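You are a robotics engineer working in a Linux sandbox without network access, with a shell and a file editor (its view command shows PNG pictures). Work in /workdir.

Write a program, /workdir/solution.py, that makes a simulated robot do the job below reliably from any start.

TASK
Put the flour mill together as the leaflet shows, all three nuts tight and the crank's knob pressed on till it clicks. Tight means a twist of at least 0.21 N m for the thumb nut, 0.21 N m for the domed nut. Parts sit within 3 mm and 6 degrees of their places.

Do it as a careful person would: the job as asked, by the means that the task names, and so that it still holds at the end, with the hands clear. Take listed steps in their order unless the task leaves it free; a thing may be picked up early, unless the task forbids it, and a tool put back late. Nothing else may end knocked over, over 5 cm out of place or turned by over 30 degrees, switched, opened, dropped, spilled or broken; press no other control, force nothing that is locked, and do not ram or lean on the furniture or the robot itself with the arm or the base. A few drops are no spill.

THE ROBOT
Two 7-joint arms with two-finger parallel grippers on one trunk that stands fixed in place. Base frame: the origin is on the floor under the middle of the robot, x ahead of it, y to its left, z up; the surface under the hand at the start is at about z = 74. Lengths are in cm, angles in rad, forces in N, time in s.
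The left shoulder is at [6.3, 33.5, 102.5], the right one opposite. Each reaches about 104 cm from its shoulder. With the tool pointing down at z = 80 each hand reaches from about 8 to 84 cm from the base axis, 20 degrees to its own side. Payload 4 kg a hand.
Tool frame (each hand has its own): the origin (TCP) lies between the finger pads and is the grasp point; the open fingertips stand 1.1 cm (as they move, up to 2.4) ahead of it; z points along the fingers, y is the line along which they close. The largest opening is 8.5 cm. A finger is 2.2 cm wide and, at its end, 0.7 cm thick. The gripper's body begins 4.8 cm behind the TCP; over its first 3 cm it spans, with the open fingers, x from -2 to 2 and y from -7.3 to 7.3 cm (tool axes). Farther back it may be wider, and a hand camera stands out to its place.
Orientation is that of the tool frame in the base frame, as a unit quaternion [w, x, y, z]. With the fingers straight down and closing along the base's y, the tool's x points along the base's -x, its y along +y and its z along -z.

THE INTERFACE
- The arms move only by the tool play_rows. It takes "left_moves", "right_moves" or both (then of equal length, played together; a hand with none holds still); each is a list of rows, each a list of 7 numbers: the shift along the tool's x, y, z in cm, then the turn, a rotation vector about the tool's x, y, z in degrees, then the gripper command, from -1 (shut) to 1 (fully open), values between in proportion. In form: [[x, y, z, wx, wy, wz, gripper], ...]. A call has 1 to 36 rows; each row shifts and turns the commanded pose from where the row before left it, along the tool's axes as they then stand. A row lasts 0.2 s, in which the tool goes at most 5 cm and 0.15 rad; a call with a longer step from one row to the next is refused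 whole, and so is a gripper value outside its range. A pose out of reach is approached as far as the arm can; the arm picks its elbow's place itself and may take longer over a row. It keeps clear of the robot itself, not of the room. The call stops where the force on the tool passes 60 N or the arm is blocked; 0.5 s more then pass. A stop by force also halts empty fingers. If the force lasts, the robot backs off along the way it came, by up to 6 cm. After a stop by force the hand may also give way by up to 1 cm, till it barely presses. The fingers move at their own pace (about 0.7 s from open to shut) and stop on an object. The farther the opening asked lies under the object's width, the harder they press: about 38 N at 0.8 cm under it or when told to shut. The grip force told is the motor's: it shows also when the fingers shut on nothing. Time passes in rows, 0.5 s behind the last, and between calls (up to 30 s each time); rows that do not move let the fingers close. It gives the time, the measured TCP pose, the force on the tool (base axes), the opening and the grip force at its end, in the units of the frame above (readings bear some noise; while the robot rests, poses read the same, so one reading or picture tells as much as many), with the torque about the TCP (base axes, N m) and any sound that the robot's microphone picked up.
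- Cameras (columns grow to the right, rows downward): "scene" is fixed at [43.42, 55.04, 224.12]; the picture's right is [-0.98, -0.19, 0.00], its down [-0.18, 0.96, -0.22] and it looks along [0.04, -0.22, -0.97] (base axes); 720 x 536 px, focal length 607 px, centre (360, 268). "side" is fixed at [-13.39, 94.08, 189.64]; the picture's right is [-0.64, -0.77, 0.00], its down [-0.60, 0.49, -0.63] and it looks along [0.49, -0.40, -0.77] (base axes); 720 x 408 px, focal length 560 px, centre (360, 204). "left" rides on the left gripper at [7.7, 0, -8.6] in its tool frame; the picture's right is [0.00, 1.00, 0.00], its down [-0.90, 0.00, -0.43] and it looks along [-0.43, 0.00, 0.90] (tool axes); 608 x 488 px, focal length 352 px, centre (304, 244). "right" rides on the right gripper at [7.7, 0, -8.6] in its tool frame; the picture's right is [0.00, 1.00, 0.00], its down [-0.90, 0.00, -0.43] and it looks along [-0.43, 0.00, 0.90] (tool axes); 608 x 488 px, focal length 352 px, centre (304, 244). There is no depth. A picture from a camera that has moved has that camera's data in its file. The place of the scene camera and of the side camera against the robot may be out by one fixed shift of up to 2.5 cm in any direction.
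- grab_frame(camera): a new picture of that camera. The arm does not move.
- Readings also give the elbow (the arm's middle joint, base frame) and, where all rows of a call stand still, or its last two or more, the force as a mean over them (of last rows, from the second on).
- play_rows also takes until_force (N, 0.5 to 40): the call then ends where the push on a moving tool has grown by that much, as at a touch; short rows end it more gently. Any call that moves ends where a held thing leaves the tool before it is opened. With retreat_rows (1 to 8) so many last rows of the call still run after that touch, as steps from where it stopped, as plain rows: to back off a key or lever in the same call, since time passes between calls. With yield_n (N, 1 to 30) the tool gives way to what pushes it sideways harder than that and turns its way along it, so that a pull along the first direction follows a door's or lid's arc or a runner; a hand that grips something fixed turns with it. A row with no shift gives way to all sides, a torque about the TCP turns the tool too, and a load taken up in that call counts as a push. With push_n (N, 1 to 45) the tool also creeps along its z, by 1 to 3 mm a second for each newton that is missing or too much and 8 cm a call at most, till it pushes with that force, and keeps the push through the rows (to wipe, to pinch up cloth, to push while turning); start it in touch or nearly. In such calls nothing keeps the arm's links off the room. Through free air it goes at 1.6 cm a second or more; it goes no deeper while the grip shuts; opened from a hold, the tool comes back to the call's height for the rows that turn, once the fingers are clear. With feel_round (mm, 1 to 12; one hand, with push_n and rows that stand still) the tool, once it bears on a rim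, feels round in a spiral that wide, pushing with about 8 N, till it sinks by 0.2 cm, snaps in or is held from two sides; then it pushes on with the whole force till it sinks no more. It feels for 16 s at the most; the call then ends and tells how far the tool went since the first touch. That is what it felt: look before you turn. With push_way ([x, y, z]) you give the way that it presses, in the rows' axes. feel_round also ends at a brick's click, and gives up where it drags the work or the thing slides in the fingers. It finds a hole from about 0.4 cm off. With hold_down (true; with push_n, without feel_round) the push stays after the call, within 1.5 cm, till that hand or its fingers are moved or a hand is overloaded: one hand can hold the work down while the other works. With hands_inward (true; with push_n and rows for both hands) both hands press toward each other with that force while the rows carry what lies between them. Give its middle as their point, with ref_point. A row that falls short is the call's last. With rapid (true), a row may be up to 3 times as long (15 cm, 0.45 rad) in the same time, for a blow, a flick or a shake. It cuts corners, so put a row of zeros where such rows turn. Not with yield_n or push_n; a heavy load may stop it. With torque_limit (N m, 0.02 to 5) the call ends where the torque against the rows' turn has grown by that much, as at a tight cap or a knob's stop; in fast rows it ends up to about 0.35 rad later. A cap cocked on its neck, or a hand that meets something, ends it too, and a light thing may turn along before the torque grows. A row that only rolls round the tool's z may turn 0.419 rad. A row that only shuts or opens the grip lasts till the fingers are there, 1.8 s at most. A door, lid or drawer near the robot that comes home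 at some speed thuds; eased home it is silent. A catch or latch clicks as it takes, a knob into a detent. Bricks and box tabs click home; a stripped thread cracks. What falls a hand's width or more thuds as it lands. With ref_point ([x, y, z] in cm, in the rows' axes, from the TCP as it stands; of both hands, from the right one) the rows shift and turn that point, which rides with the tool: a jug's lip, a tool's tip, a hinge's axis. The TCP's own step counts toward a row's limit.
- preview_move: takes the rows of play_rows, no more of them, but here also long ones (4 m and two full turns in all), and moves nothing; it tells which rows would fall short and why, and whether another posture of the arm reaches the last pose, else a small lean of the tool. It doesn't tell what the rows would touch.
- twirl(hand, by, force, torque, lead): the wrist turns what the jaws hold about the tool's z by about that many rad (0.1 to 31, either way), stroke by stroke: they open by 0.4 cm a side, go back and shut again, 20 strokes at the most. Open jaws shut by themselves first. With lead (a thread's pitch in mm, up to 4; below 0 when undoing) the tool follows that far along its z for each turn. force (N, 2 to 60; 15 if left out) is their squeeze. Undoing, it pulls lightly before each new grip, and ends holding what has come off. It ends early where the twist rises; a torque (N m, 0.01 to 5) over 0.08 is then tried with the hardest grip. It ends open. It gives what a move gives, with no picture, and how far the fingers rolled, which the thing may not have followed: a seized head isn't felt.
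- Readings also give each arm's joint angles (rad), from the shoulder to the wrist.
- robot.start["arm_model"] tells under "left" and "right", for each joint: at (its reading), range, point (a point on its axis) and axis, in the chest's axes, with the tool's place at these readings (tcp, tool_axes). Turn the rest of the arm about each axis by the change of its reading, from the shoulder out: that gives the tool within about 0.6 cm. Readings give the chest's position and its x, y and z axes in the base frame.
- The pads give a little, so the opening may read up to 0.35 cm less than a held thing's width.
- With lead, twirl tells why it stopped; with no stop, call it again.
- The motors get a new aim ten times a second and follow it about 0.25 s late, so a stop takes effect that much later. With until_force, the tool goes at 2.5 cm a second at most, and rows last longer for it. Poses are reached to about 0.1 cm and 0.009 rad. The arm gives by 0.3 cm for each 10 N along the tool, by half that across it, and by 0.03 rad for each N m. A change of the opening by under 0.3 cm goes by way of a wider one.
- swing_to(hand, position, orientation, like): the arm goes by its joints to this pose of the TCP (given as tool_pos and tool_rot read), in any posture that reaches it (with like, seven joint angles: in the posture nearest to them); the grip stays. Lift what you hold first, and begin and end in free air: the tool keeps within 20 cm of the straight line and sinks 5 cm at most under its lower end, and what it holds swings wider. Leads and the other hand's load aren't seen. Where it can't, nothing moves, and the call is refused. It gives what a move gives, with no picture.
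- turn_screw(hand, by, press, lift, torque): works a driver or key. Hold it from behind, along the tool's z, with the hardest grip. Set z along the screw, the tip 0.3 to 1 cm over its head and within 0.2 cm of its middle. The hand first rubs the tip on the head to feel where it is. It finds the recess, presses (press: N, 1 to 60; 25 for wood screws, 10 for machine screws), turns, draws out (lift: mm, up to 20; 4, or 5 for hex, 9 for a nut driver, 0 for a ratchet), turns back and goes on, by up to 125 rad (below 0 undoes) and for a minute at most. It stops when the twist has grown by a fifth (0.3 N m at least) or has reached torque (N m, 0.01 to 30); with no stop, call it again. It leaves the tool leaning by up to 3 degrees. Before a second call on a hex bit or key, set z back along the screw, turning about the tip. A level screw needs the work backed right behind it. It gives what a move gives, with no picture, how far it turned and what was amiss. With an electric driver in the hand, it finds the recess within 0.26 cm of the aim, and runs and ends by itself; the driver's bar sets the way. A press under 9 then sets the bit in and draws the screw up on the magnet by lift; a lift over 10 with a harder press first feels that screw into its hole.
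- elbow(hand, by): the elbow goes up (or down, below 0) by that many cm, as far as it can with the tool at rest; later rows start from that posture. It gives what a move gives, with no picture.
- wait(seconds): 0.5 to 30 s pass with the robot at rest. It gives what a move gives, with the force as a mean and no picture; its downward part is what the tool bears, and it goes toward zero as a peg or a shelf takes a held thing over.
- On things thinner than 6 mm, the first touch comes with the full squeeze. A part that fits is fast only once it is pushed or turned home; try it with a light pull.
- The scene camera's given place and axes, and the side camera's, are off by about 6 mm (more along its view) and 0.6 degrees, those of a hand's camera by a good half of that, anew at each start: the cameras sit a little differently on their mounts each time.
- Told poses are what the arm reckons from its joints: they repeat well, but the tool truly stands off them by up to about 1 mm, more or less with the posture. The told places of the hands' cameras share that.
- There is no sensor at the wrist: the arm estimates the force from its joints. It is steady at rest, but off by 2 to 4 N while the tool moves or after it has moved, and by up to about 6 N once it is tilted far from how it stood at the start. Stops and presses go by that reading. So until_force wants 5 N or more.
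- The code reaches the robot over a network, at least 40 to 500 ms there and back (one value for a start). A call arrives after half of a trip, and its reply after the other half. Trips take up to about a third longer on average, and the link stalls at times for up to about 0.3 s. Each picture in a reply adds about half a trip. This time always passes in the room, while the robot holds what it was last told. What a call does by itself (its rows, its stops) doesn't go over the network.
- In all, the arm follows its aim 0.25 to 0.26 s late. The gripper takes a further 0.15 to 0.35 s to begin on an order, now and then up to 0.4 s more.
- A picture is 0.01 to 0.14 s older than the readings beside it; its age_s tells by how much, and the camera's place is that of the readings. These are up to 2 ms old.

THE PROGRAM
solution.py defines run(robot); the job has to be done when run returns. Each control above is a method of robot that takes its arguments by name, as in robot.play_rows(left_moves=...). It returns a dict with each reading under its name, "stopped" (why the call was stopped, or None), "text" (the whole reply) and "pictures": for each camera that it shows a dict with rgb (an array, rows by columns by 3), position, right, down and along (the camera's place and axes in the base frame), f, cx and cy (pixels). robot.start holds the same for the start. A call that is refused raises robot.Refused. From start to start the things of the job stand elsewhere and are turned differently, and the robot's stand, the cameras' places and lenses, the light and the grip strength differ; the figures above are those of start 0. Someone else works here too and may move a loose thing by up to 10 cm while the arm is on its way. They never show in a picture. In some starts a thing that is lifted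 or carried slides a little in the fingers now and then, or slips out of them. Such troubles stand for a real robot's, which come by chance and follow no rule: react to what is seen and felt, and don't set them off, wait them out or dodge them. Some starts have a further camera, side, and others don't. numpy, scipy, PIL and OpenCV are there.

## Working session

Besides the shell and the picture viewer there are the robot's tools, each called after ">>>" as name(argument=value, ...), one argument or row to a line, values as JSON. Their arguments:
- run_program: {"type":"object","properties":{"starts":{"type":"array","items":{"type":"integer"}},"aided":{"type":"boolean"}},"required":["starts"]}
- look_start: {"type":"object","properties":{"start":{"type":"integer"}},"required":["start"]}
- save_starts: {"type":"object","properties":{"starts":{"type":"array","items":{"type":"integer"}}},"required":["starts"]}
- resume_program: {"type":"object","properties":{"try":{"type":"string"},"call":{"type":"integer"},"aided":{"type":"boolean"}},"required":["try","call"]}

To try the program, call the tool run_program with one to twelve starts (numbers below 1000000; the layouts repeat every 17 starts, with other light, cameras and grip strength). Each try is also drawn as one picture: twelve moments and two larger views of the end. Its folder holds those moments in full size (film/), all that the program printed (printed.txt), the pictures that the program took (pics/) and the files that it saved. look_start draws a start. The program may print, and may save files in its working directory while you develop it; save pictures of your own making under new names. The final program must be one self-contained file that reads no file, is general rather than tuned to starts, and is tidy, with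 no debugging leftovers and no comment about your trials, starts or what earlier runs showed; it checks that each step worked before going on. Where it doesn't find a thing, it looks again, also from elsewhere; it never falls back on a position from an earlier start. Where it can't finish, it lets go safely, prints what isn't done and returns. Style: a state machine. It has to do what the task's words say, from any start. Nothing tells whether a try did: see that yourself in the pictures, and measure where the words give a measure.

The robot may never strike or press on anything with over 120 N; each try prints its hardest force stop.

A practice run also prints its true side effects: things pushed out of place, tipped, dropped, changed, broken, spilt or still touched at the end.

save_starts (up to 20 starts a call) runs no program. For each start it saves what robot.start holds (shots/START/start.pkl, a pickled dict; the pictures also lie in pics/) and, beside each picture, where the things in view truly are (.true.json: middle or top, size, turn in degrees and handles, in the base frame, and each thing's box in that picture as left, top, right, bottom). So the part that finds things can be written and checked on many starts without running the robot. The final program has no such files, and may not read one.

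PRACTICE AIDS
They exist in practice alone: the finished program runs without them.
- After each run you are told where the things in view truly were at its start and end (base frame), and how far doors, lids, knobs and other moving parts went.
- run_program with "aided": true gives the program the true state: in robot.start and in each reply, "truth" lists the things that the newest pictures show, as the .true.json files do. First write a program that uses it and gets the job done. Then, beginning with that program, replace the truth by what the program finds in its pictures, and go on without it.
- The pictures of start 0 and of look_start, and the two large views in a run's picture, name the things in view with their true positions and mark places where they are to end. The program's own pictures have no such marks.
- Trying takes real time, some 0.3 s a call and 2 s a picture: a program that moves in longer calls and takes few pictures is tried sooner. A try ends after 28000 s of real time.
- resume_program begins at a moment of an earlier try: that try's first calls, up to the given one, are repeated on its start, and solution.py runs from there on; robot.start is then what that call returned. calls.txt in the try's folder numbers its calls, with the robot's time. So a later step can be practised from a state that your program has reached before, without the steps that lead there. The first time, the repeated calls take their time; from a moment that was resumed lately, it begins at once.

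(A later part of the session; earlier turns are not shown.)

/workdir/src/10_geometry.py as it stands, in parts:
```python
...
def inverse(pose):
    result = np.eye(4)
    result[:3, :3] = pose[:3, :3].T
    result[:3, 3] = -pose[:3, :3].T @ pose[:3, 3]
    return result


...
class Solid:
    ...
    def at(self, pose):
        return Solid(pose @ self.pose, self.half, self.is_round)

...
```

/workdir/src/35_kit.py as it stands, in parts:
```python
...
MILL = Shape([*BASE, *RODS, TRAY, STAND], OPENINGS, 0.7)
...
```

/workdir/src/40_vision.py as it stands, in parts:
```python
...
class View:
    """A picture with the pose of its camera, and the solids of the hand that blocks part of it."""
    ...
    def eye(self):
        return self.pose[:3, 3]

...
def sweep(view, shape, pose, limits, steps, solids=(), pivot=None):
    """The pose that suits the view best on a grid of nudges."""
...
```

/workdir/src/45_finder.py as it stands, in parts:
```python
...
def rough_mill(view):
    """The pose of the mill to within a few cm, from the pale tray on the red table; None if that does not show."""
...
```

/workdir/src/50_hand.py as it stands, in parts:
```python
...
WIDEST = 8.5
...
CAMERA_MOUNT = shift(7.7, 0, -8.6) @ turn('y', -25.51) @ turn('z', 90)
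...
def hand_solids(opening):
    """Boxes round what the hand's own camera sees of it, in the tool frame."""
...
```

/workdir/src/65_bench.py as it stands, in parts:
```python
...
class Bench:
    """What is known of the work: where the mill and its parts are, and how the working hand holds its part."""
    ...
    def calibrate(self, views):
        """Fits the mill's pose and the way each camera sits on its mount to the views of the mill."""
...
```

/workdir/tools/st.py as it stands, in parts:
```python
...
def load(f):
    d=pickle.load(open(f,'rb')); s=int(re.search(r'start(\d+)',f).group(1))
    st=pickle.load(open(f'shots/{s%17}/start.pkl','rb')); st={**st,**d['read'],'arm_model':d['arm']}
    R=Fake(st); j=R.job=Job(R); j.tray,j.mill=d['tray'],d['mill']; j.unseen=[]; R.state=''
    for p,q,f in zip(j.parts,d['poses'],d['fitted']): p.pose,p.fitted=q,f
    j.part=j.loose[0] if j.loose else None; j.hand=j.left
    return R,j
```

View /workdir/v/a.png

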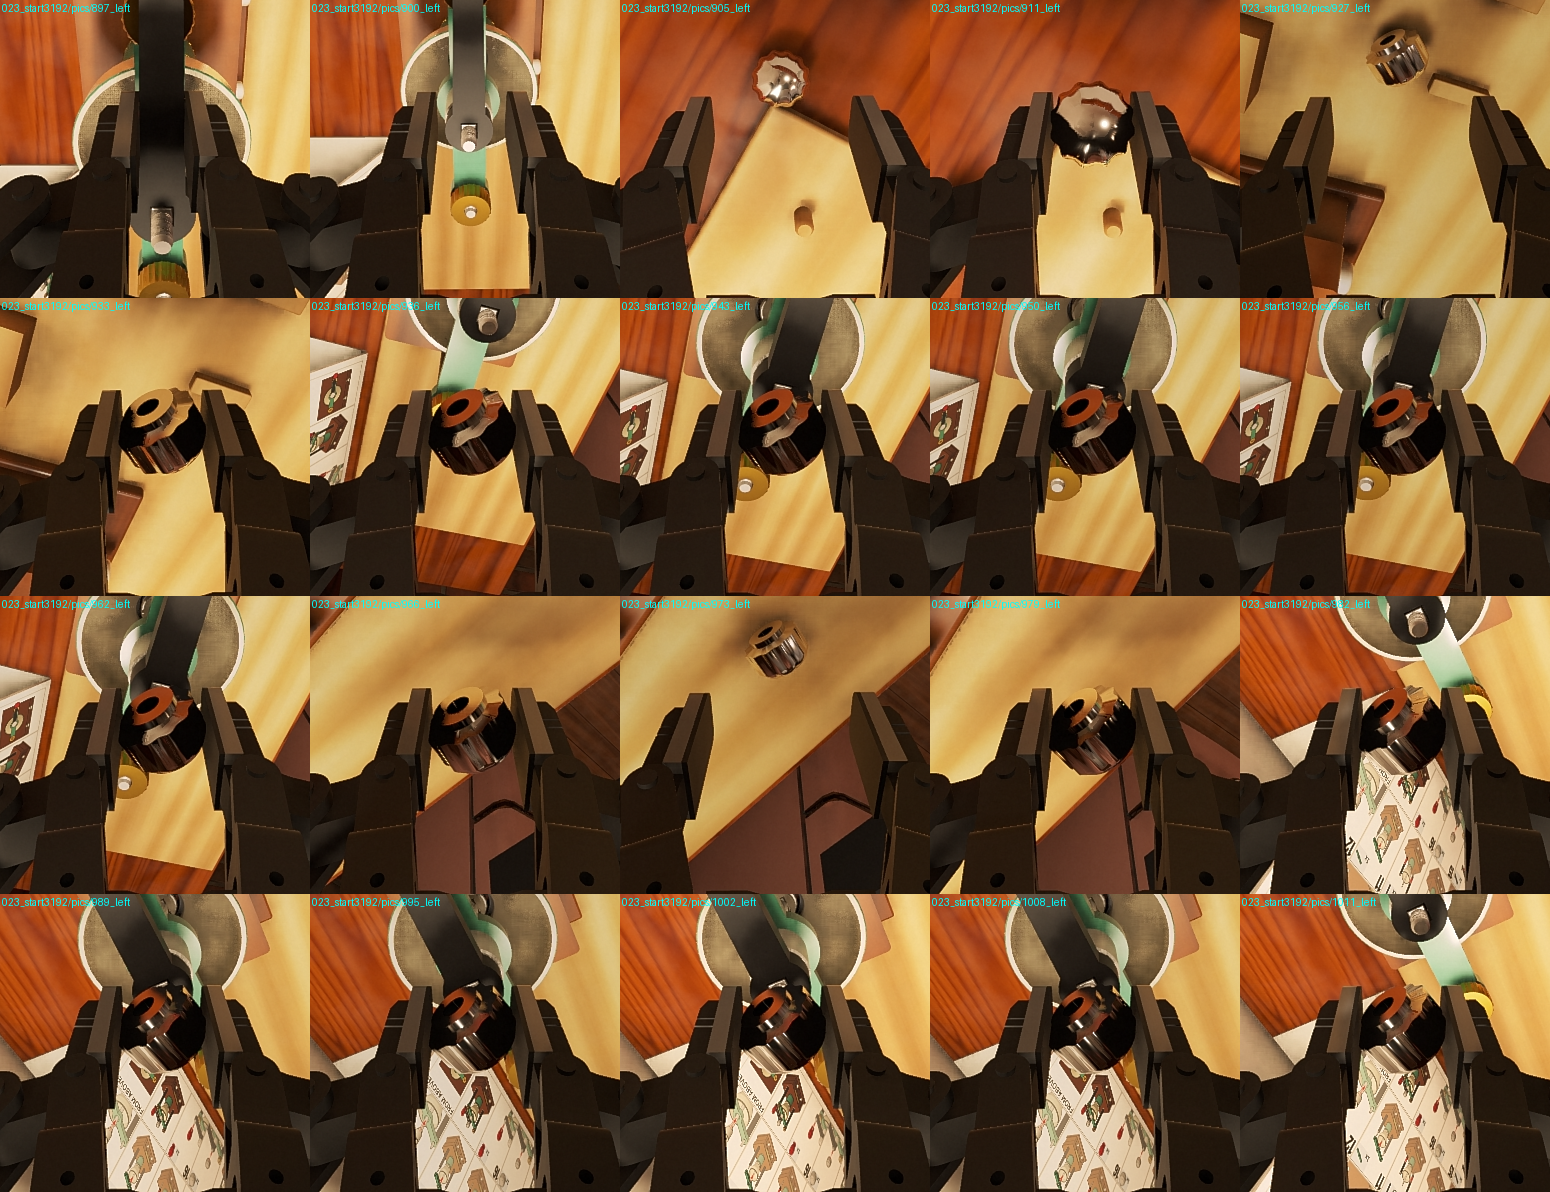

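```bash
cd /workdir && cat src/40_vision.py && sed -n 295,340p src/65_bench.py
```

```text
# ---------------------------------------------------------------- pictures and fitting

def sample(image, pixels, border=cv2.BORDER_REPLICATE):
    """Bilinear samples of an image on a two-dimensional array of (column, row)."""
    return cv2.remap(image, pixels.astype(np.float32), None, cv2.INTER_LINEAR, borderMode=border)


def grain_of(image, faint=1.0):
    """Per pixel, the doubled direction across a crisp edge, of length 0 to 1."""
    def tensor(tones):
        dx, dy = (cv2.Sobel(tones, cv2.CV_32F, i, 1 - i, scale=1 / 8) for i in (1, 0))
        return (dx * dx - dy * dy).sum(2), 2 * (dx * dy).sum(2), (dx * dx + dy * dy).sum(2)

    cos, sin, power = tensor(image)
    crisp = np.maximum(np.sqrt(power) - 0.8 * np.sqrt(tensor(cv2.GaussianBlur(image, (0, 0), 3.5))[2]), 0) ** 2
    weight = crisp / (crisp + faint ** 2) / (power + 1e-6)
    return np.dstack([cos * weight, sin * weight]).astype(np.float32)


class View:
    """A picture with the pose of its camera, and the solids of the hand that blocks part of it."""

    def __init__(self, picture, correction=np.eye(4)):
        axes = np.stack([picture['right'], picture['down'], picture['along']], 1)
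        self.told = shift(*picture['position'])
        self.told[:3, :3] = Rotation.from_matrix(axes).as_matrix()
        self.pose = self.told @ correction
        self.rgb, self.focal = picture['rgb'], picture['f']
        self.middle = np.array([picture['cx'], picture['cy']]) - 0.5
        self.limits = np.array(self.rgb.shape[1::-1]) - 1
        self.blockers = []

    @property
    def eye(self):
        return self.pose[:3, 3]

    @cached_property
    def image(self):
        """The picture with its dark tones spread and its grain smoothed."""
        return cv2.GaussianBlur(100 * np.log(self.rgb.astype(np.float32) + 40), (0, 0), 0.7)

    @cached_property
    def grain(self):
        return grain_of(self.image)

    def coloured(self, colour):
        """A mask of the pixels that have the colour."""
        tones = cv2.cvtColor(cv2.blur(self.rgb, (3, 3)).astype(np.float32) / 255, cv2.COLOR_RGB2HSV)
        tones[..., 0] = (tones[..., 0] + 30) % 360 - 30
        return np.max([cv2.inRange(tones, np.float64(low), np.float64(high)) for low, high in colour], 0)

    def pixels(self, in_camera):
        return self.middle + self.focal * in_camera[..., :2] / np.maximum(in_camera[..., 2:], 0.1)

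    def project(self, points):
        return self.pixels((points - self.eye) @ self.pose[:3, :3])

    def shows(self, points, solids=(), margin=3):
        """Which of the points lie in the picture and behind none of the solids."""
        pixels = self.project(points)
        shown = np.all((pixels > margin) & (pixels < self.limits - margin), -1)
        if shown.any():
            middle = points.mean(0)
            ray, spread = self.eye - middle, np.linalg.norm(points - middle, axis=1).max()
            for solid in [*self.blockers, *solids]:
                offset = solid.pose[:3, 3] - middle
                aside = offset - min(max(offset @ ray / (ray @ ray), 0), 1) * ray
                if aside @ aside < (spread + solid.bulk) ** 2:
                    shown &= ~solid.hides(points, self.eye)
        return shown

    def trace(self, shape, pose, solids=()):
        """The shown outline of a shape at a pose: its own points, their pixels and normals."""
        points, tangents = shape.outline(moved(inverse(pose), self.eye))
        world = moved(pose, points)
        pixels = self.project(world)
        shown = self.shows(world, solids)
        along = unit(self.project(moved(pose, points + 0.01 * tangents)) - pixels)
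        return points[shown], pixels[shown], (along[:, ::-1] * [1, -1])[shown]

    def edges_near(self, pixels, normals, reach):
        """For each pixel, the offset along its normal to the likeliest edge, and a trust of 0 to 1."""
        steps = np.arange(-reach - 1.5, reach + 1.6, 0.5)
        lines = pixels[:, None] + steps[:, None] * normals[:, None]
        aside = (normals[:, ::-1] * [1, -1])[:, None]
        profile = sum(sample(self.image, lines + k * aside) for k in (-1.3, 0, 1.3)) / 3
        slope = np.linalg.norm(profile[:, 2:] - profile[:, :-2], axis=2)
        before, here, after, steps = slope[:, :-2], slope[:, 1:-1], slope[:, 2:], steps[2:-2]
        peaks = np.where((here >= before) & (here > after), here, 0)
        best = (peaks / (peaks + 8) * np.exp(-0.5 * (steps / reach) ** 2)).argmax(1)
        rows = np.arange(len(best))
        before, here, after, peak = (each[rows, best] for each in (before, here, after, peaks))
        offsets = steps[best] + np.clip(0.25 * (after - before) / (2 * here - before - after + 1e-6), -0.3, 0.3)
        grain = sample(self.grain, (pixels + offsets[:, None] * normals)[None])[0]
        return offsets, np.maximum((grain * doubled(normals)).sum(1), 0) ** 2 * (peak > 0)


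def doubled(normals):
    return np.c_[normals[:, 0] ** 2 - normals[:, 1] ** 2, 2 * normals[:, 0] * normals[:, 1]]


def adjust(sightings, poses_of, spreads, reaches, start=None):
    """Finds the parameters that lay outlines on the edges in pictures.

    A sighting is (view, shape, solids in the way); poses_of(parameters) gives a pose for each.
    Returns the parameters and the share of the outlines that is borne out, in their weaker direction.
    """
    spreads = np.array(spreads, float)
    scaled = np.zeros(len(spreads)) if start is None else start / spreads

    def measure(reach):
        found = []
        for (view, shape, solids), pose in zip(sightings, poses_of(scaled * spreads)):
            points, pixels, normals = view.trace(shape, pose, solids)
            offsets, trust = view.edges_near(pixels, normals, reach) if len(points) else np.zeros((2, 0))
            found.append((points, pixels + offsets[:, None] * normals, normals, trust, offsets))
        return found

    def misses(values, found):
        return np.concatenate([((view.project(moved(pose, points)) - edges) * normals).sum(1)
                               for (view, _, _), pose, (points, edges, normals, _, _)
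                               in zip(sightings, poses_of(values * spreads), found)])

    for reach in reaches:
        found = measure(reach)
        trust = np.concatenate([each[3] for each in found])
        miss = misses(scaled, found)
        slopes = np.array([misses(scaled + step, found) - miss for step in 1e-3 * np.eye(len(scaled))]) / 1e-3
        change = np.zeros(len(scaled))
        for tolerance in np.array([0.7, 0.45, 0.3, 0.3]) * reach:
            weighted = slopes * 0.5 * trust / (1 + ((miss + change @ slopes) / tolerance) ** 2) ** 2
            change = -np.linalg.solve(weighted @ slopes.T + np.eye(len(scaled)), weighted @ miss + scaled)
        scaled = scaled + change
    shares, counts = [], []
    for _, _, normals, trust, offsets in measure(2):
        borne = np.sqrt(trust) * np.exp(-0.5 * (offsets / 1.3) ** 2)
        ratio = np.linalg.solve(normals.T @ normals + 0.5 * np.eye(2), normals.T @ (borne[:, None] * normals))
        shares.append(np.sort(np.linalg.eigvals(ratio).real) @ [0.85, 0.15])
        counts.append(len(normals))
    return scaled * spreads, float(np.dot(shares, counts) / max(sum(counts), 20))


def nudged(pose, pivot, values):
    """The pose shifted along and turned about the axes of the pivot."""
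    axes, origin = pivot[:3, :3], pivot[:3, 3]
    return shift(*origin + axes @ values[:3]) @ twist(axes @ np.radians(values[3:])) @ shift(*-origin) @ pose


def fit(views, shape, pose, spreads, solids=(), reaches=(6, 4, 2.5, 2), pivot=None):
    """Refines the pose of a shape; returns it with the share of its outline that was seen."""
    pivot = shift(*moved(pose, shape.centre)) if pivot is None else pivot
    values, support = adjust([(view, shape, solids) for view in views],
                             lambda values: [nudged(pose, pivot, values)] * len(views), spreads, reaches)
    return nudged(pose, pivot, values), support


def fit_square(views, shape, pose, spreads, solids, pivot=None):
    """Like fit, for a round part with a square that may stand at any turn."""
    trials = [fit(views, shape, pose @ turn('z', yaw), spreads, solids, (4, 3, 2), pivot)
              for yaw in (0, 18, -18, 36, -36)]
    return trials[np.argmax([support - 0.025 * bool(rank) for rank, (_, support) in enumerate(trials)])]


def sweep(view, shape, pose, limits, steps, solids=(), pivot=None):
    """The pose that suits the view best on a grid of nudges."""
    pivot = shift(*moved(pose, shape.centre)) if pivot is None else pivot
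    points, _, normals = (thinned(each, 150) for each in view.trace(shape, pose, solids))
    if not len(points):
        return pose
    ranges = [np.arange(-(limit // step), limit // step + 1) * step for limit, step in zip(limits, np.repeat(steps, 3))]
    shifts = np.array(list(itertools.product(*ranges[:3])))
    grain, found = cv2.GaussianBlur(grain_of(view.image, 2.0), (0, 0), 1.5), []
    for turns in itertools.product(*ranges[3:]):
        places = moved(nudged(pose, pivot, [0, 0, 0, *turns]), points) + (shifts @ pivot[:3, :3].T)[:, None]
        match = (sample(grain, view.project(places), cv2.BORDER_CONSTANT) * doubled(normals)).sum(2)
        scores = np.maximum(match, 0).mean(1)
        found.append((scores.max(), *shifts[scores.argmax()], *turns))
    return nudged(pose, pivot, max(found)[1:])


def refit(view, shape, pose, spreads, limits, solids=(), pivot=None):
    """Refines a pose that is most likely right to within `spreads`, but may have changed by up to `limits`."""
    near = fit([view], shape, pose, spreads, solids, (5, 3, 2), pivot)
    guess = sweep(view, shape, pose, limits, (0.1, min(4.0, 15 / shape.size)), solids, pivot)
    wider = np.where(limits, np.maximum(spreads, [0.2, 0.2, 0.2, 3, 3, 3]), spreads)
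    far = fit([view], shape, guess, wider, solids, (5, 3, 2, 2), pivot)
    return far if far[1] > near[1] + 0.06 else near


def fit_held(view, kind, pose, width, solids, is_known):
    """Refines the pose of a part between the pads, where it may have slid, or turned about their axis.

    One that is pinched by a thin wall may also sag. The larger the change, the better it has to be borne out.
    """
    shape, closing = kind.shape, view.tool[:3, 1]
    across = unit(np.cross(closing, pose[:3, 2] + 0.001 * view.tool[:3, 2]))
    pivot = view.tool @ shift(z=tip_reach(width) - 1)
    pivot[:3, :3] = np.c_[across, closing, np.cross(across, closing)]
    spin, flutes = {0: 0.01, 30: 4, 90: 2}.get(kind.period, 0.7), 15 * (kind is DOMED_NUT)
    step, doubt = min(5.0, 24 / shape.size), 0.05 if shape.size > 6.5 else 0.12

    def tried(guess, slide, tilt, handicap, sag=0.3):
        found, support = fit([view], shape, guess, (slide, 0.06, slide, sag, tilt, spin), solids, (4, 3, 2, 2), pivot)
        return support - handicap, found, support

    def swept(start, limits, steps):
        return sweep(view, shape, start, limits, steps, solids, pivot)

    trials = [tried(pose, 0.07, 0.6, 0),
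              tried(swept(pose, (0.41, 0.11, 0.11, 0, 0, flutes), (0.05, 5)), 0.07, 0.6, 0.03),
              tried(swept(pose, (0.31, 0, 0.11, 0, 6, flutes), (0.1, step / 2)), 0.08, 2.5, doubt)]
    trials += [tried(swept(pose @ shift(z=-drop), (0.21, 0, 0.51, 0, 2, 0), (0.1, 1)), 0.2, 1, doubt + 0.02)
               for drop in np.arange(1, shape.high[2] / 3)]
    trials += [tried(swept(nudged(pose, pivot, [0, 0, 0, 0, tilt, 0]), (1.3, 0, 1.3, 0, 6, flutes / 1.5), (0.1, step)),
                     0.2, 3, doubt + 0.07) for tilt in range(-48, 49, 12)]
    if width < THIN_WALL:
        trials += [tried(guess, 0.15, 2, 0.01, 2)
                   for guess in (pose, swept(pose, (0.31, 0.11, 0.51, 12, 6, 0), (0.1, 1.5)))]
    if is_known:
        support = fit([view], shape, pose, np.ones(6), solids, ())[1]
        trials.append((support + 0.04, pose, support))
    return max(trials, key=lambda trial: trial[0])[1:]
        if kind is KNOB:
            self.sight_crank(view)
        mouth = self.seat[:3, 3] + self.way * part.stroke

        def offset(shape, pose, spot):
            screens = [solid.at(self.carried) for solid in kind.shape.solids]
            fitted, support = fit([view], shape, pose, (0.1, 0.1, 0.005, 0.01, 0.01, 0.5), screens, (4, 3, 2))
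            return (moved(fitted @ inverse(pose), spot) - spot) * (support > 0.3)

        if kind is DRAWER:
            return 0.15 * UP
        if kind in (CASE, HOPPER):
            seen = self.parts[self.parts.index(part) - 1].centre - mouth
        elif kind is BRIDGE:
            tips = moved(self.mill, [[0, y, ROD_TOP] for y in (ROD_Y, -ROD_Y)])
            seen = np.mean([offset(ROD_TIP, shift(*tip), tip) for tip in tips], 0)
        elif part.on_spindle:
            ray = unit(self.sight_spindle(view) - view.eye)
            seen = view.eye + ray * (ray @ (mouth - view.eye)) - mouth
        elif kind in (KNOB, SPINDLE):
            below = self.the(CRANK if kind is KNOB else BEARING)
            seen = offset(below.kind.shape, below.pose, mouth)
        else:
            seen = offset(HOLE if kind is BEARING else ROD_TIP, shift(*mouth), mouth)
        return seen * [1, 1, 0]

    def take(self, held):
        """Notes the pose of the part in the tool's frame."""
        shape, self.held = self.part.kind.shape, held
        spots = np.vstack([thinned(shape.points, 50), shape.core[:30]])
        self.hand.load = np.c_[moved(held, spots), np.full(len(spots), 0.2)]

    def inspect_load(self, view, is_known=True):
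        """Measures how the part sits in the fingers; tells whether it could be made out."""
        if not self.holds():
            raise Setback('it is no longer between the fingers')
        pose, support = fit_held(view, self.part.kind, view.tool @ self.held, self.hand.width,
                                 self.screens([self.part]), is_known)
        if support > 0.3:
            self.take(inverse(view.tool) @ pose)
        return support > 0.3

    def has_slid(self, held):
        return distance(held, self.held) > 0.7 or angle(held[:3, 2], self.held[:3, 2]) > 6
```

```bash
cd /workdir && cat src/30_shapes.py && grep -n -A4 "DOMED_NUT =\|THUMB_NUT =\|NUT_FOOT =\|^KNOB =" src/35_kit.py && sed -n '/^class Kind/,/^def /p;/^class Part/,/^def /p' src/35_kit.py && cat tools/off.py tools/db.py tools/drops.py
```

```text
# ---------------------------------------------------------------- shapes and their outlines

def spaced(length, step):
    """Shares along an edge that keep off its ends."""
    count = max(2, int(round(length / step)))
    return (np.arange(count)[:, None] + 0.5) / count


class Block:
    """A box-shaped piece of a shape."""

    def __init__(self, *bounds):
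        self.solids = [box(*bounds)]
        self.low, self.high = np.sort(np.reshape(bounds, (3, 2)), axis=1).T.astype(float)

    def depth(self, points):
        return np.minimum(points - self.low, self.high - points).min(-1)

    def edges(self, step):
        for corner in itertools.product(*zip(self.low, self.high)):
            for axis, length in enumerate(self.high - corner):
                if length > 0:
                    points = corner + spaced(length, step) * length * np.eye(3)[axis]
                    yield points, np.tile(np.eye(3)[axis], (len(points), 1))

    def horizons(self, eye, step):
        return []


class Lathe:
    """A round piece of a shape, given as (height, radius) pairs from the bottom up."""

    def __init__(self, *profile, pose=np.eye(4)):
        self.heights, self.radii = np.array(profile, float).T
        self.pose, self.back = pose, inverse(pose)
        self.walls = [(*low, *high) for low, high in zip(profile, profile[1:]) if high[0] > low[0]]
        self.solids = []
        for z0, r0, z1, r1 in self.walls:
            cuts = np.linspace((z0, r0), (z1, r1), 2 + int(abs(r1 - r0) / 0.7))
            self.solids += [post(max(a[1], b[1]), a[0], b[0]).at(pose) for a, b in zip(cuts, cuts[1:])]

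    def depth(self, points):
        x, y, z = np.moveaxis(moved(self.back, points), -1, 0)
        return np.minimum(np.interp(z, self.heights, self.radii) - np.hypot(x, y),
                          np.minimum(z - self.heights[0], self.heights[-1] - z))

    def edges(self, step):
        for height, radius in zip(self.heights, self.radii):
            angles = 2 * np.pi * spaced(max(2 * np.pi * radius, 16 * step), step)[:, 0]
            cos, sin = np.cos(angles), np.sin(angles)
            yield (moved(self.pose, np.c_[radius * cos, radius * sin, height + 0 * cos]),
                   np.c_[-sin, cos, 0 * cos] @ self.pose[:3, :3].T)

    def horizons(self, eye, step):
        """The lines along which the walls curve out of sight."""
        x, y, z = moved(self.back, eye)
        for z0, r0, z1, r1 in self.walls:
            cosine = (r0 + (z - z0) * (r1 - r0) / (z1 - z0)) / (np.hypot(x, y) + 1e-9)
            if abs(cosine) < 1 and np.hypot(z1 - z0, r1 - r0) > 0.3:
                for side in np.arctan2(y, x) + np.arccos(cosine) * np.array([-1, 1]):
                    out = np.array([np.cos(side), np.sin(side), 0])
                    low, high = moved(self.pose, [r0 * out + z0 * UP, r1 * out + z1 * UP])
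                    seen = np.linalg.norm(np.cross(high - low, unit(eye - low)))
                    points = low + spaced(seen, step) * (high - low)
                    yield points, np.tile(unit(high - low), (len(points), 1))


class Fluted(Lathe):
    """A round piece whose radius ripples `count` times, by the share `ripple` either way."""

    def __init__(self, count, ripple, *profile):
        super().__init__(*profile)
        self.count, self.ripple = count, ripple

    def swell(self, points):
        wave = np.cos(self.count * np.arctan2(points[..., 1], points[..., 0]))
        return 1 + self.ripple * wave[..., None] * [1, 1, 0]

    def depth(self, points):
        return super().depth(points / self.swell(points))

    def edges(self, step):
        for points, tangents in super().edges(step):
            here, ahead = (each * self.swell(each) for each in (points, points + 0.01 * tangents))
            yield here, unit(ahead - here)


def tube(radius, z0, z1, x=0.0):
    return Lathe((z0, radius), (z1, radius), pose=shift(x))


def square(half, z0, z1):
    return Block(-half, half, -half, half, z0, z1)


class Shape:
    """Pieces less holes; tells which edges show from a given eye point."""

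    def __init__(self, pieces, holes=(), step=0.2):
        self.pieces, self.holes, self.step = pieces, holes, step
        self.solids = [solid for piece in pieces for solid in piece.solids]
        edges = [edge for piece in [*pieces, *holes] for edge in piece.edges(step)]
        points, tangents = (np.vstack(each) for each in zip(*edges))
        first = unit(np.cross(tangents, [0.31, 0.53, 0.79]))
        second = np.cross(tangents, first)
        filled = np.mean([self.inside(points + 0.05 * (np.cos(a) * first + np.sin(a) * second))
                          for a in np.arange(24) * np.pi / 12], 0)
        keep = (filled > 0.05) & (filled < 0.95)
        self.points, self.tangents = points[keep], tangents[keep]
        self.sharp = np.abs(filled[keep] - 0.5) > 0.15
        self.low, self.high = self.points.min(0), self.points.max(0)
        self.centre, self.size = (self.low + self.high) / 2, float(np.linalg.norm(self.high - self.low))
        self.march = np.r_[0.12, np.arange(0.3, min(self.size, 14), 0.27)]

    @cached_property
    def core(self):
        """Points scattered through the material."""
        points = np.random.default_rng(0).uniform(self.low, self.high, (4000, 3))
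        return points[self.inside(points, 0.08)][:150]

    def inside(self, points, margin=0.0):
        result = np.any([piece.depth(points) > margin for piece in self.pieces], 0)
        for hole in self.holes:
            result &= hole.depth(points) < -margin
        return result

    def outline(self, eye):
        """Points and tangents of the edges that the eye sees."""
        edges = [(self.points, self.tangents)]
        edges += [edge for piece in self.pieces for edge in piece.horizons(eye, self.step)]
        points, tangents = (np.vstack(each) for each in zip(*edges))
        rays = unit(eye - points)
        shown = ~self.inside(points - 0.2 * rays, 0.005)
        shown[:len(self.sharp)] |= self.sharp
        shown &= ~self.inside(points + self.march[:, None, None] * rays, 0.01).any(0)
        shown &= np.abs((rays * tangents).sum(1)) < 0.97
        return points[shown], tangents[shown]
28:NUT_FOOT = Shape([tube(0.95, 0, 0.1)], [tube(0.37, 0, 0.1)], 0.1)
29-DRAWER_RIM = Shape([Block(-3.46, 5.38, -2.4, 2.4, 0.2, 0.3)], step=0.4)
30-SUPPORTS = [TRAY, *RESTS, STAND, BASE[2], BASE[0]]
31-
32-
--
175:THUMB_NUT = Kind(
176-    'thumb nut', BRASS, Shape([Lathe((0, 0.9), (0.33, 0.9), (0.33, 1.33), (1.42, 1.33))], [tube(0.42, 0, 1.42)]),
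177-    [Grip(2.75, 0.2, 1.2), *ends(1.4)])
178-CRANK = Kind(
179-    'crank', DARK,
--
186:DOMED_NUT = Kind(
187-    'domed nut', STEEL,
188-    Shape([tube(0.93, 0, 0.4), Fluted(12, 0.035, (0.4, 1.38), (1.75, 1.38)),
189-           Lathe((1.65, 1.33), (1.85, 1.31), (2.05, 1.19), (2.25, 0.8), (2.42, 0.01))], [tube(0.33, 0, 1.4)], 0.15),
190-    [Grip(2.9, 0.25, 1.95, spins=range(15, 360, 30)), *ends(2.4)], 30,
--
192:KNOB = Kind(
193-    'knob', RED, Shape([Lathe((0, 1.08), (0.9, 1.08), (2.2, 1.44), (3.2, 1.44), (4.03, 1.0), (4.3, 0.01))]),
194-    [Grip(2.9, 1.2, 4.0), *ends(4.3)], lying=(turn('y', 90), turn('y', 79)))
195-DRAWER_PUSH = Grip(0.0, 1.2, at=(-6.86, 0), spins=(0,), leans=(0,))
196-CRANK_PIN = Grip(0.75, 0.25, leans=(55, 70, 85), depths=(0.9,))
class Kind:
    """A sort of part. Its origin lies in its foot, and z is up as it sits in the mill.

    period: the turn about z after which it looks the same, 0 if it is round
    lying: the turns that lay it on its side; reversible: whether it is the same upside down
    mark: points and their colour that tell it from a lookalike, if that is not simply its whole body
    """

    def __init__(self, name, colour, shape, grips, period=0, lying=(turn('y', 90),), reversible=False, mark=None):
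        self.name, self.colour, self.shape, self.mark = name, colour, shape, mark or (shape.core, colour)
        self.grasps = [grasp for grip in grips for grasp in grip.grasps]
        self.period, self.lying, self.reversible = period, lying, reversible


ON_EITHER_SIDE = turn('x', 90), turn('x', -90)
DRAWER = Kind(
    'drawer', WOOD,
    Shape([Block(-3.46, 5.75, -2.78, 2.78, 0, 3.1), Block(-3.96, -3.46, -2.8, 2.8, 0, 3.5),
           Lathe((0, 0.47), (0.95, 0.47), (0.95, 0.88), (1.8, 0.88), pose=shift(-3.96, 0, 1.92) @ turn('y', -90))],
          [Block(-3.46, 5.38, -2.4, 2.4, 0.44, 3.1)], 0.4),
    [flats(5.6, 1.0, 2.2, -2.3), flats(5.6, 1.7, x=-2.3, cost=1), flats(5.6, 1.0, 2.5, 2, cost=1), faces(3.1, 1, 0),
     flats(5.6, 0.5, x=-2.3, leans=(90,), cost=2),
     *(Grip(0.45, 1.5, at=(0.5, y), yaws=(0, 180), spins=(0,), depths=(1.15,), cost=2) for y in (2.59, -2.59))],
    360, (turn('y', 90), *ON_EITHER_SIDE),
    mark=(np.array([[x, y, 2.4] for x in (-5.5, -5.2) for y in (-0.4, 0, 0.4)]), WHITE))
BEARING = Kind(
    'bearing', BRONZE,
    Shape([Lathe((0, 0.98), (1.6, 0.98), (1.6, 1.54), (2.4, 1.54))], [Lathe((0, 0.63), (2.15, 0.63), (2.4, 0.78))]),
    [Grip(3.1, 1.72, 2.25), Grip(3.1, 0.6, cost=1), *ends(2.4)], lying=(turn('y', 68),))
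SPINDLE = Kind(
    'spindle', STEEL,
    Shape([Lathe((0, 0.59), (2.2, 0.59), (2.2, 1.11), (2.6, 1.11)), square(0.58, 2.6, 7.1),
           tube(0.59, 7.1, 16.62), square(0.405, 16.62, 17.72), tube(0.3, 17.72, 19.2)], step=0.25),
    [Grip(1.18, 13.2, depths=(1.5,)), Grip(1.18, 8, leans=(-35, 55), depths=(-0.45, -1.0), cost=2),
     Grip(1.18, 7.5, leans=(90,), depths=(0.5,), cost=2),
     *(Grip(1.18, low, low + 2.2, leans=(90,), depths=(0.5,), cost=FETCH_ONLY) for low in (-0.2, 11, 14.3))],
    90, (turn('y', 92),))
LOWER_STONE = Kind(
    'lower millstone', BRICK, Shape([tube(2.4, 0, 1.8)], [square(0.63, 0, 1.8)]),
    [Grip(4.75, 0.2, 1.6), *ends(1.8)], 90)
WORM = Kind(
    'feed worm', STEEL, Shape([tube(1.13, 0, 3.0)], [square(0.63, 0, 3.0)]), [Grip(2.5, 0.4, 2.6), *ends(3)],
    90, reversible=True)
UPPER_STONE = Kind(
    'upper millstone', DARK, Shape([tube(2.4, 0, 1.5)], [tube(1.48, 0, 1.5)]), [Grip(4.75, 0.2, 1.4), *ends(1.5)],
    reversible=True)
CASE = Kind(
    'stone case', GREEN, Shape([tube(2.96, 0, 5.4)], [tube(2.5, 0, 5.4)], 0.3), [Grip(5.9, 2.3, 3.2), *ends(5.4)],
    reversible=True)
HOPPER = Kind(
    'hopper', WOOD,
    Shape([Lathe((0, 2.44), (0.65, 2.44), (0.65, 2.9), (1.15, 2.9), (1.15, 2.32), (5.2, 4.51), (7, 4.52))],
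          [Lathe((0, 1.7), (1, 1.7), (5.3, 4.22), (7, 4.26))], 0.35),
    [Grip(0.35, 5.5, at=(0, 4.38), yaws=(0, 180), depths=(1.15,)),
     Grip(5.8, -0.3, 2.1, leans=(55, 70, 85), depths=(1.15,), cost=3)], lying=(turn('y', 70),))
PILLAR = Kind(
    'pillar', DARK, Shape([tube(1, 0, 11.8)], [tube(0.5, 0, 11.8)], 0.3),
    [Grip(2.0, 8.2, depths=(1.5,)), Grip(2.0, 6, 5.8, leans=(-35, 55), depths=(0.15, -0.25), cost=2),
     Grip(2.0, 5.5, 6.3, leans=(90,), depths=(0.75,), cost=3)], reversible=True)
BRIDGE = Kind(
    'bridge bar', GREEN + GLARE,
    Shape([Block(-ROD_Y, ROD_Y, -1.11, 1.11, 0, 1), tube(2, 0, 1)] + [tube(1.4, 0, 1, x) for x in (ROD_Y, -ROD_Y)],
          [tube(1.03, 0, 1)] + [tube(0.47, 0, 1, x) for x in (ROD_Y, -ROD_Y)], 0.3),
    [flats(4.0, -0.3, leans=(0,)), flats(2.2, 0.15, x=3.3, spins=(0, 180), cost=-0.5), faces(1.0, 0.1, 0)],
    180, (turn('x', 90),), True)
BUSH = Kind(
    'bush', WHITE,
    Shape([Lathe((0, 0.97), (0.9, 0.97), (0.9, 1.36), (3.1, 1.36))], [Lathe((0, 0.62), (2.85, 0.62), (3.1, 0.79))]),
    [Grip(2.8, 1.15, 2.85), *ends(3.1)])
THUMB_NUT = Kind(
    'thumb nut', BRASS, Shape([Lathe((0, 0.9), (0.33, 0.9), (0.33, 1.33), (1.42, 1.33))], [tube(0.42, 0, 1.42)]),
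    [Grip(2.75, 0.2, 1.2), *ends(1.4)])
CRANK = Kind(
    'crank', DARK,
    Shape([Block(0, CRANK_ARM, -0.8, 0.8, 0, 1.2), tube(1.29, 0, 1.2), tube(1.1, 0, 1.2, CRANK_ARM),
           Lathe((1.2, 0.39), (3.25, 0.39), (3.5, 0.25), pose=shift(CRANK_ARM))], [square(0.43, 0, 1.2)], 0.25),
    [flats(1.6, 0.15, 1.15, 4.0), flats(1.55, 0.15, x=6.5, cost=1), flats(2.55, 0.15, cost=2.5),
     flats(2.2, -0.6, 1.8, CRANK_ARM, leans=(85,), cost=3), faces(1.2, 0.1, 4.5),
     Grip(0.75, 1.45, at=(CRANK_ARM, 0), yaws=(90, 270), spins=(0,), depths=(1.15,), cost=FETCH_ONLY)],
    360, (*ON_EITHER_SIDE, turn('y', 192)))
DOMED_NUT = Kind(
    'domed nut', STEEL,
    Shape([tube(0.93, 0, 0.4), Fluted(12, 0.035, (0.4, 1.38), (1.75, 1.38)),
           Lathe((1.65, 1.33), (1.85, 1.31), (2.05, 1.19), (2.25, 0.8), (2.42, 0.01))], [tube(0.33, 0, 1.4)], 0.15),
    [Grip(2.9, 0.25, 1.95, spins=range(15, 360, 30)), *ends(2.4)], 30,
    (turn('y', 90) @ turn('z', 15), turn('y', 158), turn('y', 158) @ turn('z', 15)))
KNOB = Kind(
    'knob', RED, Shape([Lathe((0, 1.08), (0.9, 1.08), (2.2, 1.44), (3.2, 1.44), (4.03, 1.0), (4.3, 0.01))]),
    [Grip(2.9, 1.2, 4.0), *ends(4.3)], lying=(turn('y', 90), turn('y', 79)))
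DRAWER_PUSH = Grip(0.0, 1.2, at=(-6.86, 0), spins=(0,), leans=(0,))
CRANK_PIN = Grip(0.75, 0.25, leans=(55, 70, 85), depths=(0.9,))
NUTS = THUMB_NUT, DOMED_NUT
KEYED = LOWER_STONE, WORM, CRANK


class Part:
class Part:
    """One step of the leaflet. The part goes to its seat against the direction `way`, over the length `stroke`."""
    """One step of the leaflet. The part goes to its seat against the direction `way`, over the length `stroke`."""


    def __init__(self, kind, seat, mouth, way=UP):
    def __init__(self, kind, seat, mouth, way=UP):
        self.kind, self.seat, self.way = kind, seat, np.array(way, float)
        self.kind, self.seat, self.way = kind, seat, np.array(way, float)
        self.stroke = mouth - seat[:3, 3] @ self.way
        self.stroke = mouth - seat[:3, 3] @ self.way
        self.on_spindle = mouth == SPINDLE_TOP
        self.on_spindle = mouth == SPINDLE_TOP
        clear = self.way * (self.stroke + 1)
        clear = self.way * (self.stroke + 1)
        self.lane = np.vstack([line(0 * UP, clear), line(clear, clear + (5 - 3.5 * self.way[2]) * UP)])
        self.lane = np.vstack([line(0 * UP, clear), line(clear, clear + (5 - 3.5 * self.way[2]) * UP)])
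        self.pose, self.fitted, self.to_fasten = None, False, kind in (*NUTS, KNOB)
        self.pose, self.fitted, self.to_fasten = None, False, kind in (*NUTS, KNOB)
        # The trail leads from where the part last rested to where the hand was without it.
        # The trail leads from where the part last rested to where the hand was without it.
        self.trail, self.missed_at, self.failed_grasps = [], [], []
        self.trail, self.missed_at, self.failed_grasps = [], [], []


    @property
    @property
    def solids(self):
    def solids(self):
        return [] if self.pose is None else [solid.at(self.pose) for solid in self.kind.shape.solids]
        return [] if self.pose is None else [solid.at(self.pose) for solid in self.kind.shape.solids]


    @property
    @property
    def centre(self):
    def centre(self):
        return moved(self.pose, self.kind.shape.centre)
        return moved(self.pose, self.kind.shape.centre)


    def outline(self, pose):
    def outline(self, pose):
        return moved(pose, thinned(self.kind.shape.points, 150))
        return moved(pose, thinned(self.kind.shape.points, 150))


    def doubts(self, pose):
    def doubts(self, pose):
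        """How often the part was expected at this pose and was not there."""
        """How often the part was expected at this pose and was not there."""
        centre = shift(*self.kind.shape.centre)
        centre = shift(*self.kind.shape.centre)
        return sum(distance(pose @ centre, each @ centre) < 0.8 and angle(pose[:3, 2], each[:3, 2]) < 45
        return sum(distance(pose @ centre, each @ centre) < 0.8 and angle(pose[:3, 2], each[:3, 2]) < 45
                   for each in self.missed_at)
                   for each in self.missed_at)




SPINDLE_TOP, DRAWER_AJAR = 100.0, 4.55
SPINDLE_TOP, DRAWER_AJAR = 100.0, 4.55




def leaflet():
def leaflet():
import glob,pickle,sys,re,json
for f in sorted(glob.glob('/workdir/src/*.py')): exec(compile(open(f).read(),f,'exec'))
np.set_printoptions(suppress=True,precision=3,linewidth=170)
def lv(f):
    d=pickle.load(open(f,'rb')); T=d['told']
    v=View(dict(right=T[:3,0],down=T[:3,1],along=T[:3,2],position=T[:3,3],rgb=cv2.imdecode(d['png'],1),f=d['focal'],cx=d['middle'][0]+.5,cy=d['middle'][1]+.5))
    v.pose=d['pose']; v.d=d; v.tool=T@inverse(CAMERA_MOUNT); v.file=f
    if 'width' in d: v.blockers=[s.at(v.tool) for s in hand_solids(d['width'])]
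    return v
def overlay(v,items,size=600,pad=15,box=None,dots=True):
    P=[v.trace(s,p,sol)[1] for s,p,sol in items]; P=np.vstack(P) if P else np.zeros((0,2))
    if box is None:
        if len(P): c=(P.min(0)+P.max(0))/2; r=(P.max(0)-P.min(0)).max()/2+pad
        else: c=np.array([304,244]); r=304
    else: c=np.array(box[:2]); r=box[2]
    k=size/2/r; A=np.array([[k,0,size/2-k*c[0]],[0,k,size/2-k*c[1]]])
    im=cv2.warpAffine(v.rgb,A,(size,size),flags=cv2.INTER_CUBIC)
    if dots:
      for p in P: cv2.circle(im,tuple(np.round((A@[*p,1])*8).astype(int)),8 if size>=400 else 5,(0,120,255),-1,cv2.LINE_AA,3)
    return im
def label(im,t): cv2.putText(im,t,(3,13),0,.42,(0,0,0),3,cv2.LINE_AA); cv2.putText(im,t,(3,13),0,.42,(0,255,255),1,cv2.LINE_AA); return im
def show(ims,cols=3,out='/workdir/v/a.png'):
    ims=list(ims); ims+=[ims[0]*0]*(-len(ims)%cols)
    cv2.imwrite(out,np.vstack([np.hstack(ims[i:i+cols]) for i in range(0,len(ims),cols)])[...,::-1])
def truth(s):
    T={}
    for f in glob.glob(f'/workdir/shots/{s%17}/pics/*.true.json'):
        for t in json.load(open(f))['things']: T[(t['name'],tuple(t['centre']))]=t
    return list(T.values())
def fits(r):
    f=open(r+'/fits.pkl','rb'); o=[]
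    while True:
        try: o.append(pickle.load(f))
        except EOFError: return o
# finder benchmark on drop cases: db.py NAMEREGEX|indices
from off import *
import time,types
C=pickle.load(open('/tmp/cases.pkl','rb'))
r='runs/021_start2574'; d=pickle.load(open(r+'/s0204.pkl','rb'))
for sets in ([list(range(58,62))],[list(range(62,81))]):
    C.append(dict(r=r,name='spindle',at=np.array([1.7,1.9,88]),sets=sets,sf=r+'/s0204.pkl',T=[dict(centre=moved(d['mill'],[3.2,-9.8,83.7]),tilt=30,name='spindle')],old=[(3,moved(d['poses'][3],SPINDLE.shape.centre))],res='',fixed=True))
LAST={}
_s=Finder.sightings
def s2(self,parts,taken): LAST['r']=_s(self,parts,taken); return LAST['r']
Finder.sightings=s2
def setup(c):
    d=pickle.load(open(c['sf'],'rb')); b=Bench.__new__(Bench); b.parts=leaflet(); b.held=None; b.unseen=[]; b.tray,b.mill=d['tray'],d['mill']
    for p,q,f in zip(b.parts,d['poses'],d['fitted']): p.pose,p.fitted=q,f
    V=[lv(f"{c['r']}/v{n:03d}.pkl") for n in next(s for s in c['sets'] if len(s)>3 or s is c['sets'][-1])]
    T=c['T'] if c.get('fixed') else next((x for x in ([t for t in v.d['truth'] or [] if c['name'] in t['name']] for v in V[::-1]) if len(x)>=len(c['old'])),c['T'])
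    j,o=max(c['old'],key=lambda x:min([np.linalg.norm(x[1]-t['centre']) for t in T]+[99]))
    others=[x[1] for x in c['old'] if x[0]!=j]; T=[t for t in T if all(np.linalg.norm(t['centre']-x)>1 for x in others)]
    p=b.part=b.parts[j]; p.pose=None; p.trail=[o,moved(b.mill,c['at'])]
    return b,p,V,T
if __name__=='__main__':
  for i,c in enumerate(C):
    if not any(str(i)==a or not a.isdigit() and re.search(a,c['name']) for a in sys.argv[1:]): continue
    b,p,V,T=setup(c); t0=time.time(); LAST['r']=[]; b.identify(V,[p]); k=p.kind
    def err(q): return min([np.linalg.norm(moved(q,k.shape.centre)-t['centre'])+(min(abs(angle(q[:3,2],UP)-x) for x in ([t['tilt'],180-t['tilt']] if k.reversible else [t['tilt']]))>12)*2 for t in T]+[99])
    pickle.dump(p.pose,open(f'/tmp/found{i}.pkl','wb'))
    g=max([s for s,q in LAST['r'] if err(q)<.7],default=0); f=max([s for s,q in LAST['r'] if err(q)>=.7],default=0)
    print(i,c['name'],[(moved(inverse(b.mill),t['centre']).round(0).tolist(),t['tilt']) for t in T],'->','none' if p.pose is None else 'OK' if err(p.pose)<.7 else f'WRONG {moved(inverse(b.mill),p.centre).round(0)} {angle(p.pose[:3,2],UP):.0f}',f'true {g:.2f} false {f:.2f} {time.time()-t0:.0f}s',flush=True)
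import re,sys,glob,numpy as np
for n in sys.argv[1:]:
  for r in sorted(glob.glob(f'/workdir/runs/{int(n):03d}_*')):
    try: L=open(r+'/log.txt').read().split('\n')
    except: continue
    st=''
    for i,l in enumerate(L):
        if re.match('[A-Z]',l): st=l.split(' cpu')[0]
        if 'held thing left' in l:
            m=re.search(r'part \[(.*?)\]',l); at=np.array(m[1].split(),float).round(0) if m else None
            f=next((k for k in L[i:] if k.startswith('    found') and st.split(' ',1)[1] in k),'')
            m=re.search(r'array\(\[(.*?)\]\), (\d+)',f)
            print(r[-12:].replace('start',''),st,l.split()[3],at,'->',(np.array(m[1].split(','),float).round(0),m[2]) if m else f)
```

```bash
cd /workdir && export OMP_NUM_THREADS=1 OPENBLAS_NUM_THREADS=1 && cat runs/023_start3192/pics/917_left.json | tr -d ' \n' | cut -c1-700; echo; grep -n "def look" -A12 src/50_hand.py; cat > tools/tv.py <<'EOF'
from off import *
import os
def pic(f):
    d=json.load(open(f[:-4]+'.json')); d=d.get('camera',d) if not isinstance(d.get('camera'),str) else d
    d['rgb']=cv2.imread(f)[...,::-1].copy(); return d
def tv(r,n,cal=None,width=WIDEST):
    f=glob.glob(f'{r}/pics/{n:03d}_*.png')[0]; h='left' if 'left' in f else 'right'
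    v=View(pic(f),cal[h] if cal else np.eye(4)); v.tool=v.told@inverse(CAMERA_MOUNT); v.blockers=[s.at(v.tool) for s in hand_solids(width)]; v.hand=h; v.n=n
    return v
def nums(r): return sorted(int(os.path.basename(f).split('_')[0]) for f in glob.glob(r+'/pics/*.png') if not os.path.basename(f).startswith('000'))
def cal(r):
    if os.path.exists(r+'/cal.pkl'): return pickle.load(open(r+'/cal.pkl','rb'))
    V=[tv(r,n) for n in nums(r)[:20]]; views=[[v for v in V[:10] if v.hand=='left'],[v for v in V if v.hand=='right']]
    b=Bench.__new__(Bench); import types; b.hands=[types.SimpleNamespace(),types.SimpleNamespace()]
    b.mill=rough_mill(View(pic(r+'/pics/000_scene.png'))); b.mill=sweep(V[0],MILL,b.mill,(6,6,0,0,0,4),(.25,1),pivot=b.mill)
    b.calibrate(views); c=dict(mill=b.mill,left=b.hands[0].correction,right=b.hands[1].correction); pickle.dump(c,open(r+'/cal.pkl','wb')); return c
if __name__=='__main__':
    for s in sys.argv[1:]: print(s,cal(f'runs/023_start{s}')['mill'][:3,3])
EOF
time python tools/tv.py 3192 3398 3604 3707; time python tools/db.py "domed"
```

```text
{"position":[48.92,1.67,105.3],"right":[-1.0,-0.0011,0.0029],"down":[-0.0005,0.9838,0.1793],"along":[-0.0031,0.1793,-0.9838],"f":352.2,"cx":304.0,"cy":244.0,"age_s":0.037}

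113:    def look(self):
114-        view = View(self.link.call('grab_frame', camera=self.name)['pictures'][self.name], self.correction)
115-        view.tool = view.told @ inverse(CAMERA_MOUNT)
116-        view.blockers = [solid.at(view.tool) for solid in hand_solids(self.width)]
117-        self.offset = self.offset + view.tool[:3, 3] - self.pose[:3, 3]
118-        return view
119-
120-    def prospect(self, tool):
121-        """Stands for the view from a tool pose, to tell what would show in it."""
122-        view = copy.copy(self.lens)
123-        view.pose = tool @ CAMERA_MOUNT @ self.correction
124-        view.blockers = [solid.at(tool) for solid in hand_solids(self.width)]
125-        return view
3192 [53.121 27.396  0.   ]
3398 [58.164 22.486  0.   ]
3604 [58.42  22.489  0.   ]
3707 [53.268 32.379  0.   ]
17 domed nut [] -> WRONG [-19.  -2.  76.] 0 true 0.00 false 0.37 6s
43 domed nut [] -> WRONG [-18.  -5.  76.] 0 true 0.00 false 0.58 2s
56 domed nut [] -> WRONG [ 24. -15.  76.] 5 true 0.00 false 0.42 9s
70 domed nut [] -> WRONG [  6. -27.  76.] 0 true 0.00 false 0.71 2s
real	0m28.090s
user	0m27.534s
sys	0m0.464s

real	0m20.497s
user	0m20.345s
sys	0m0.299s
```

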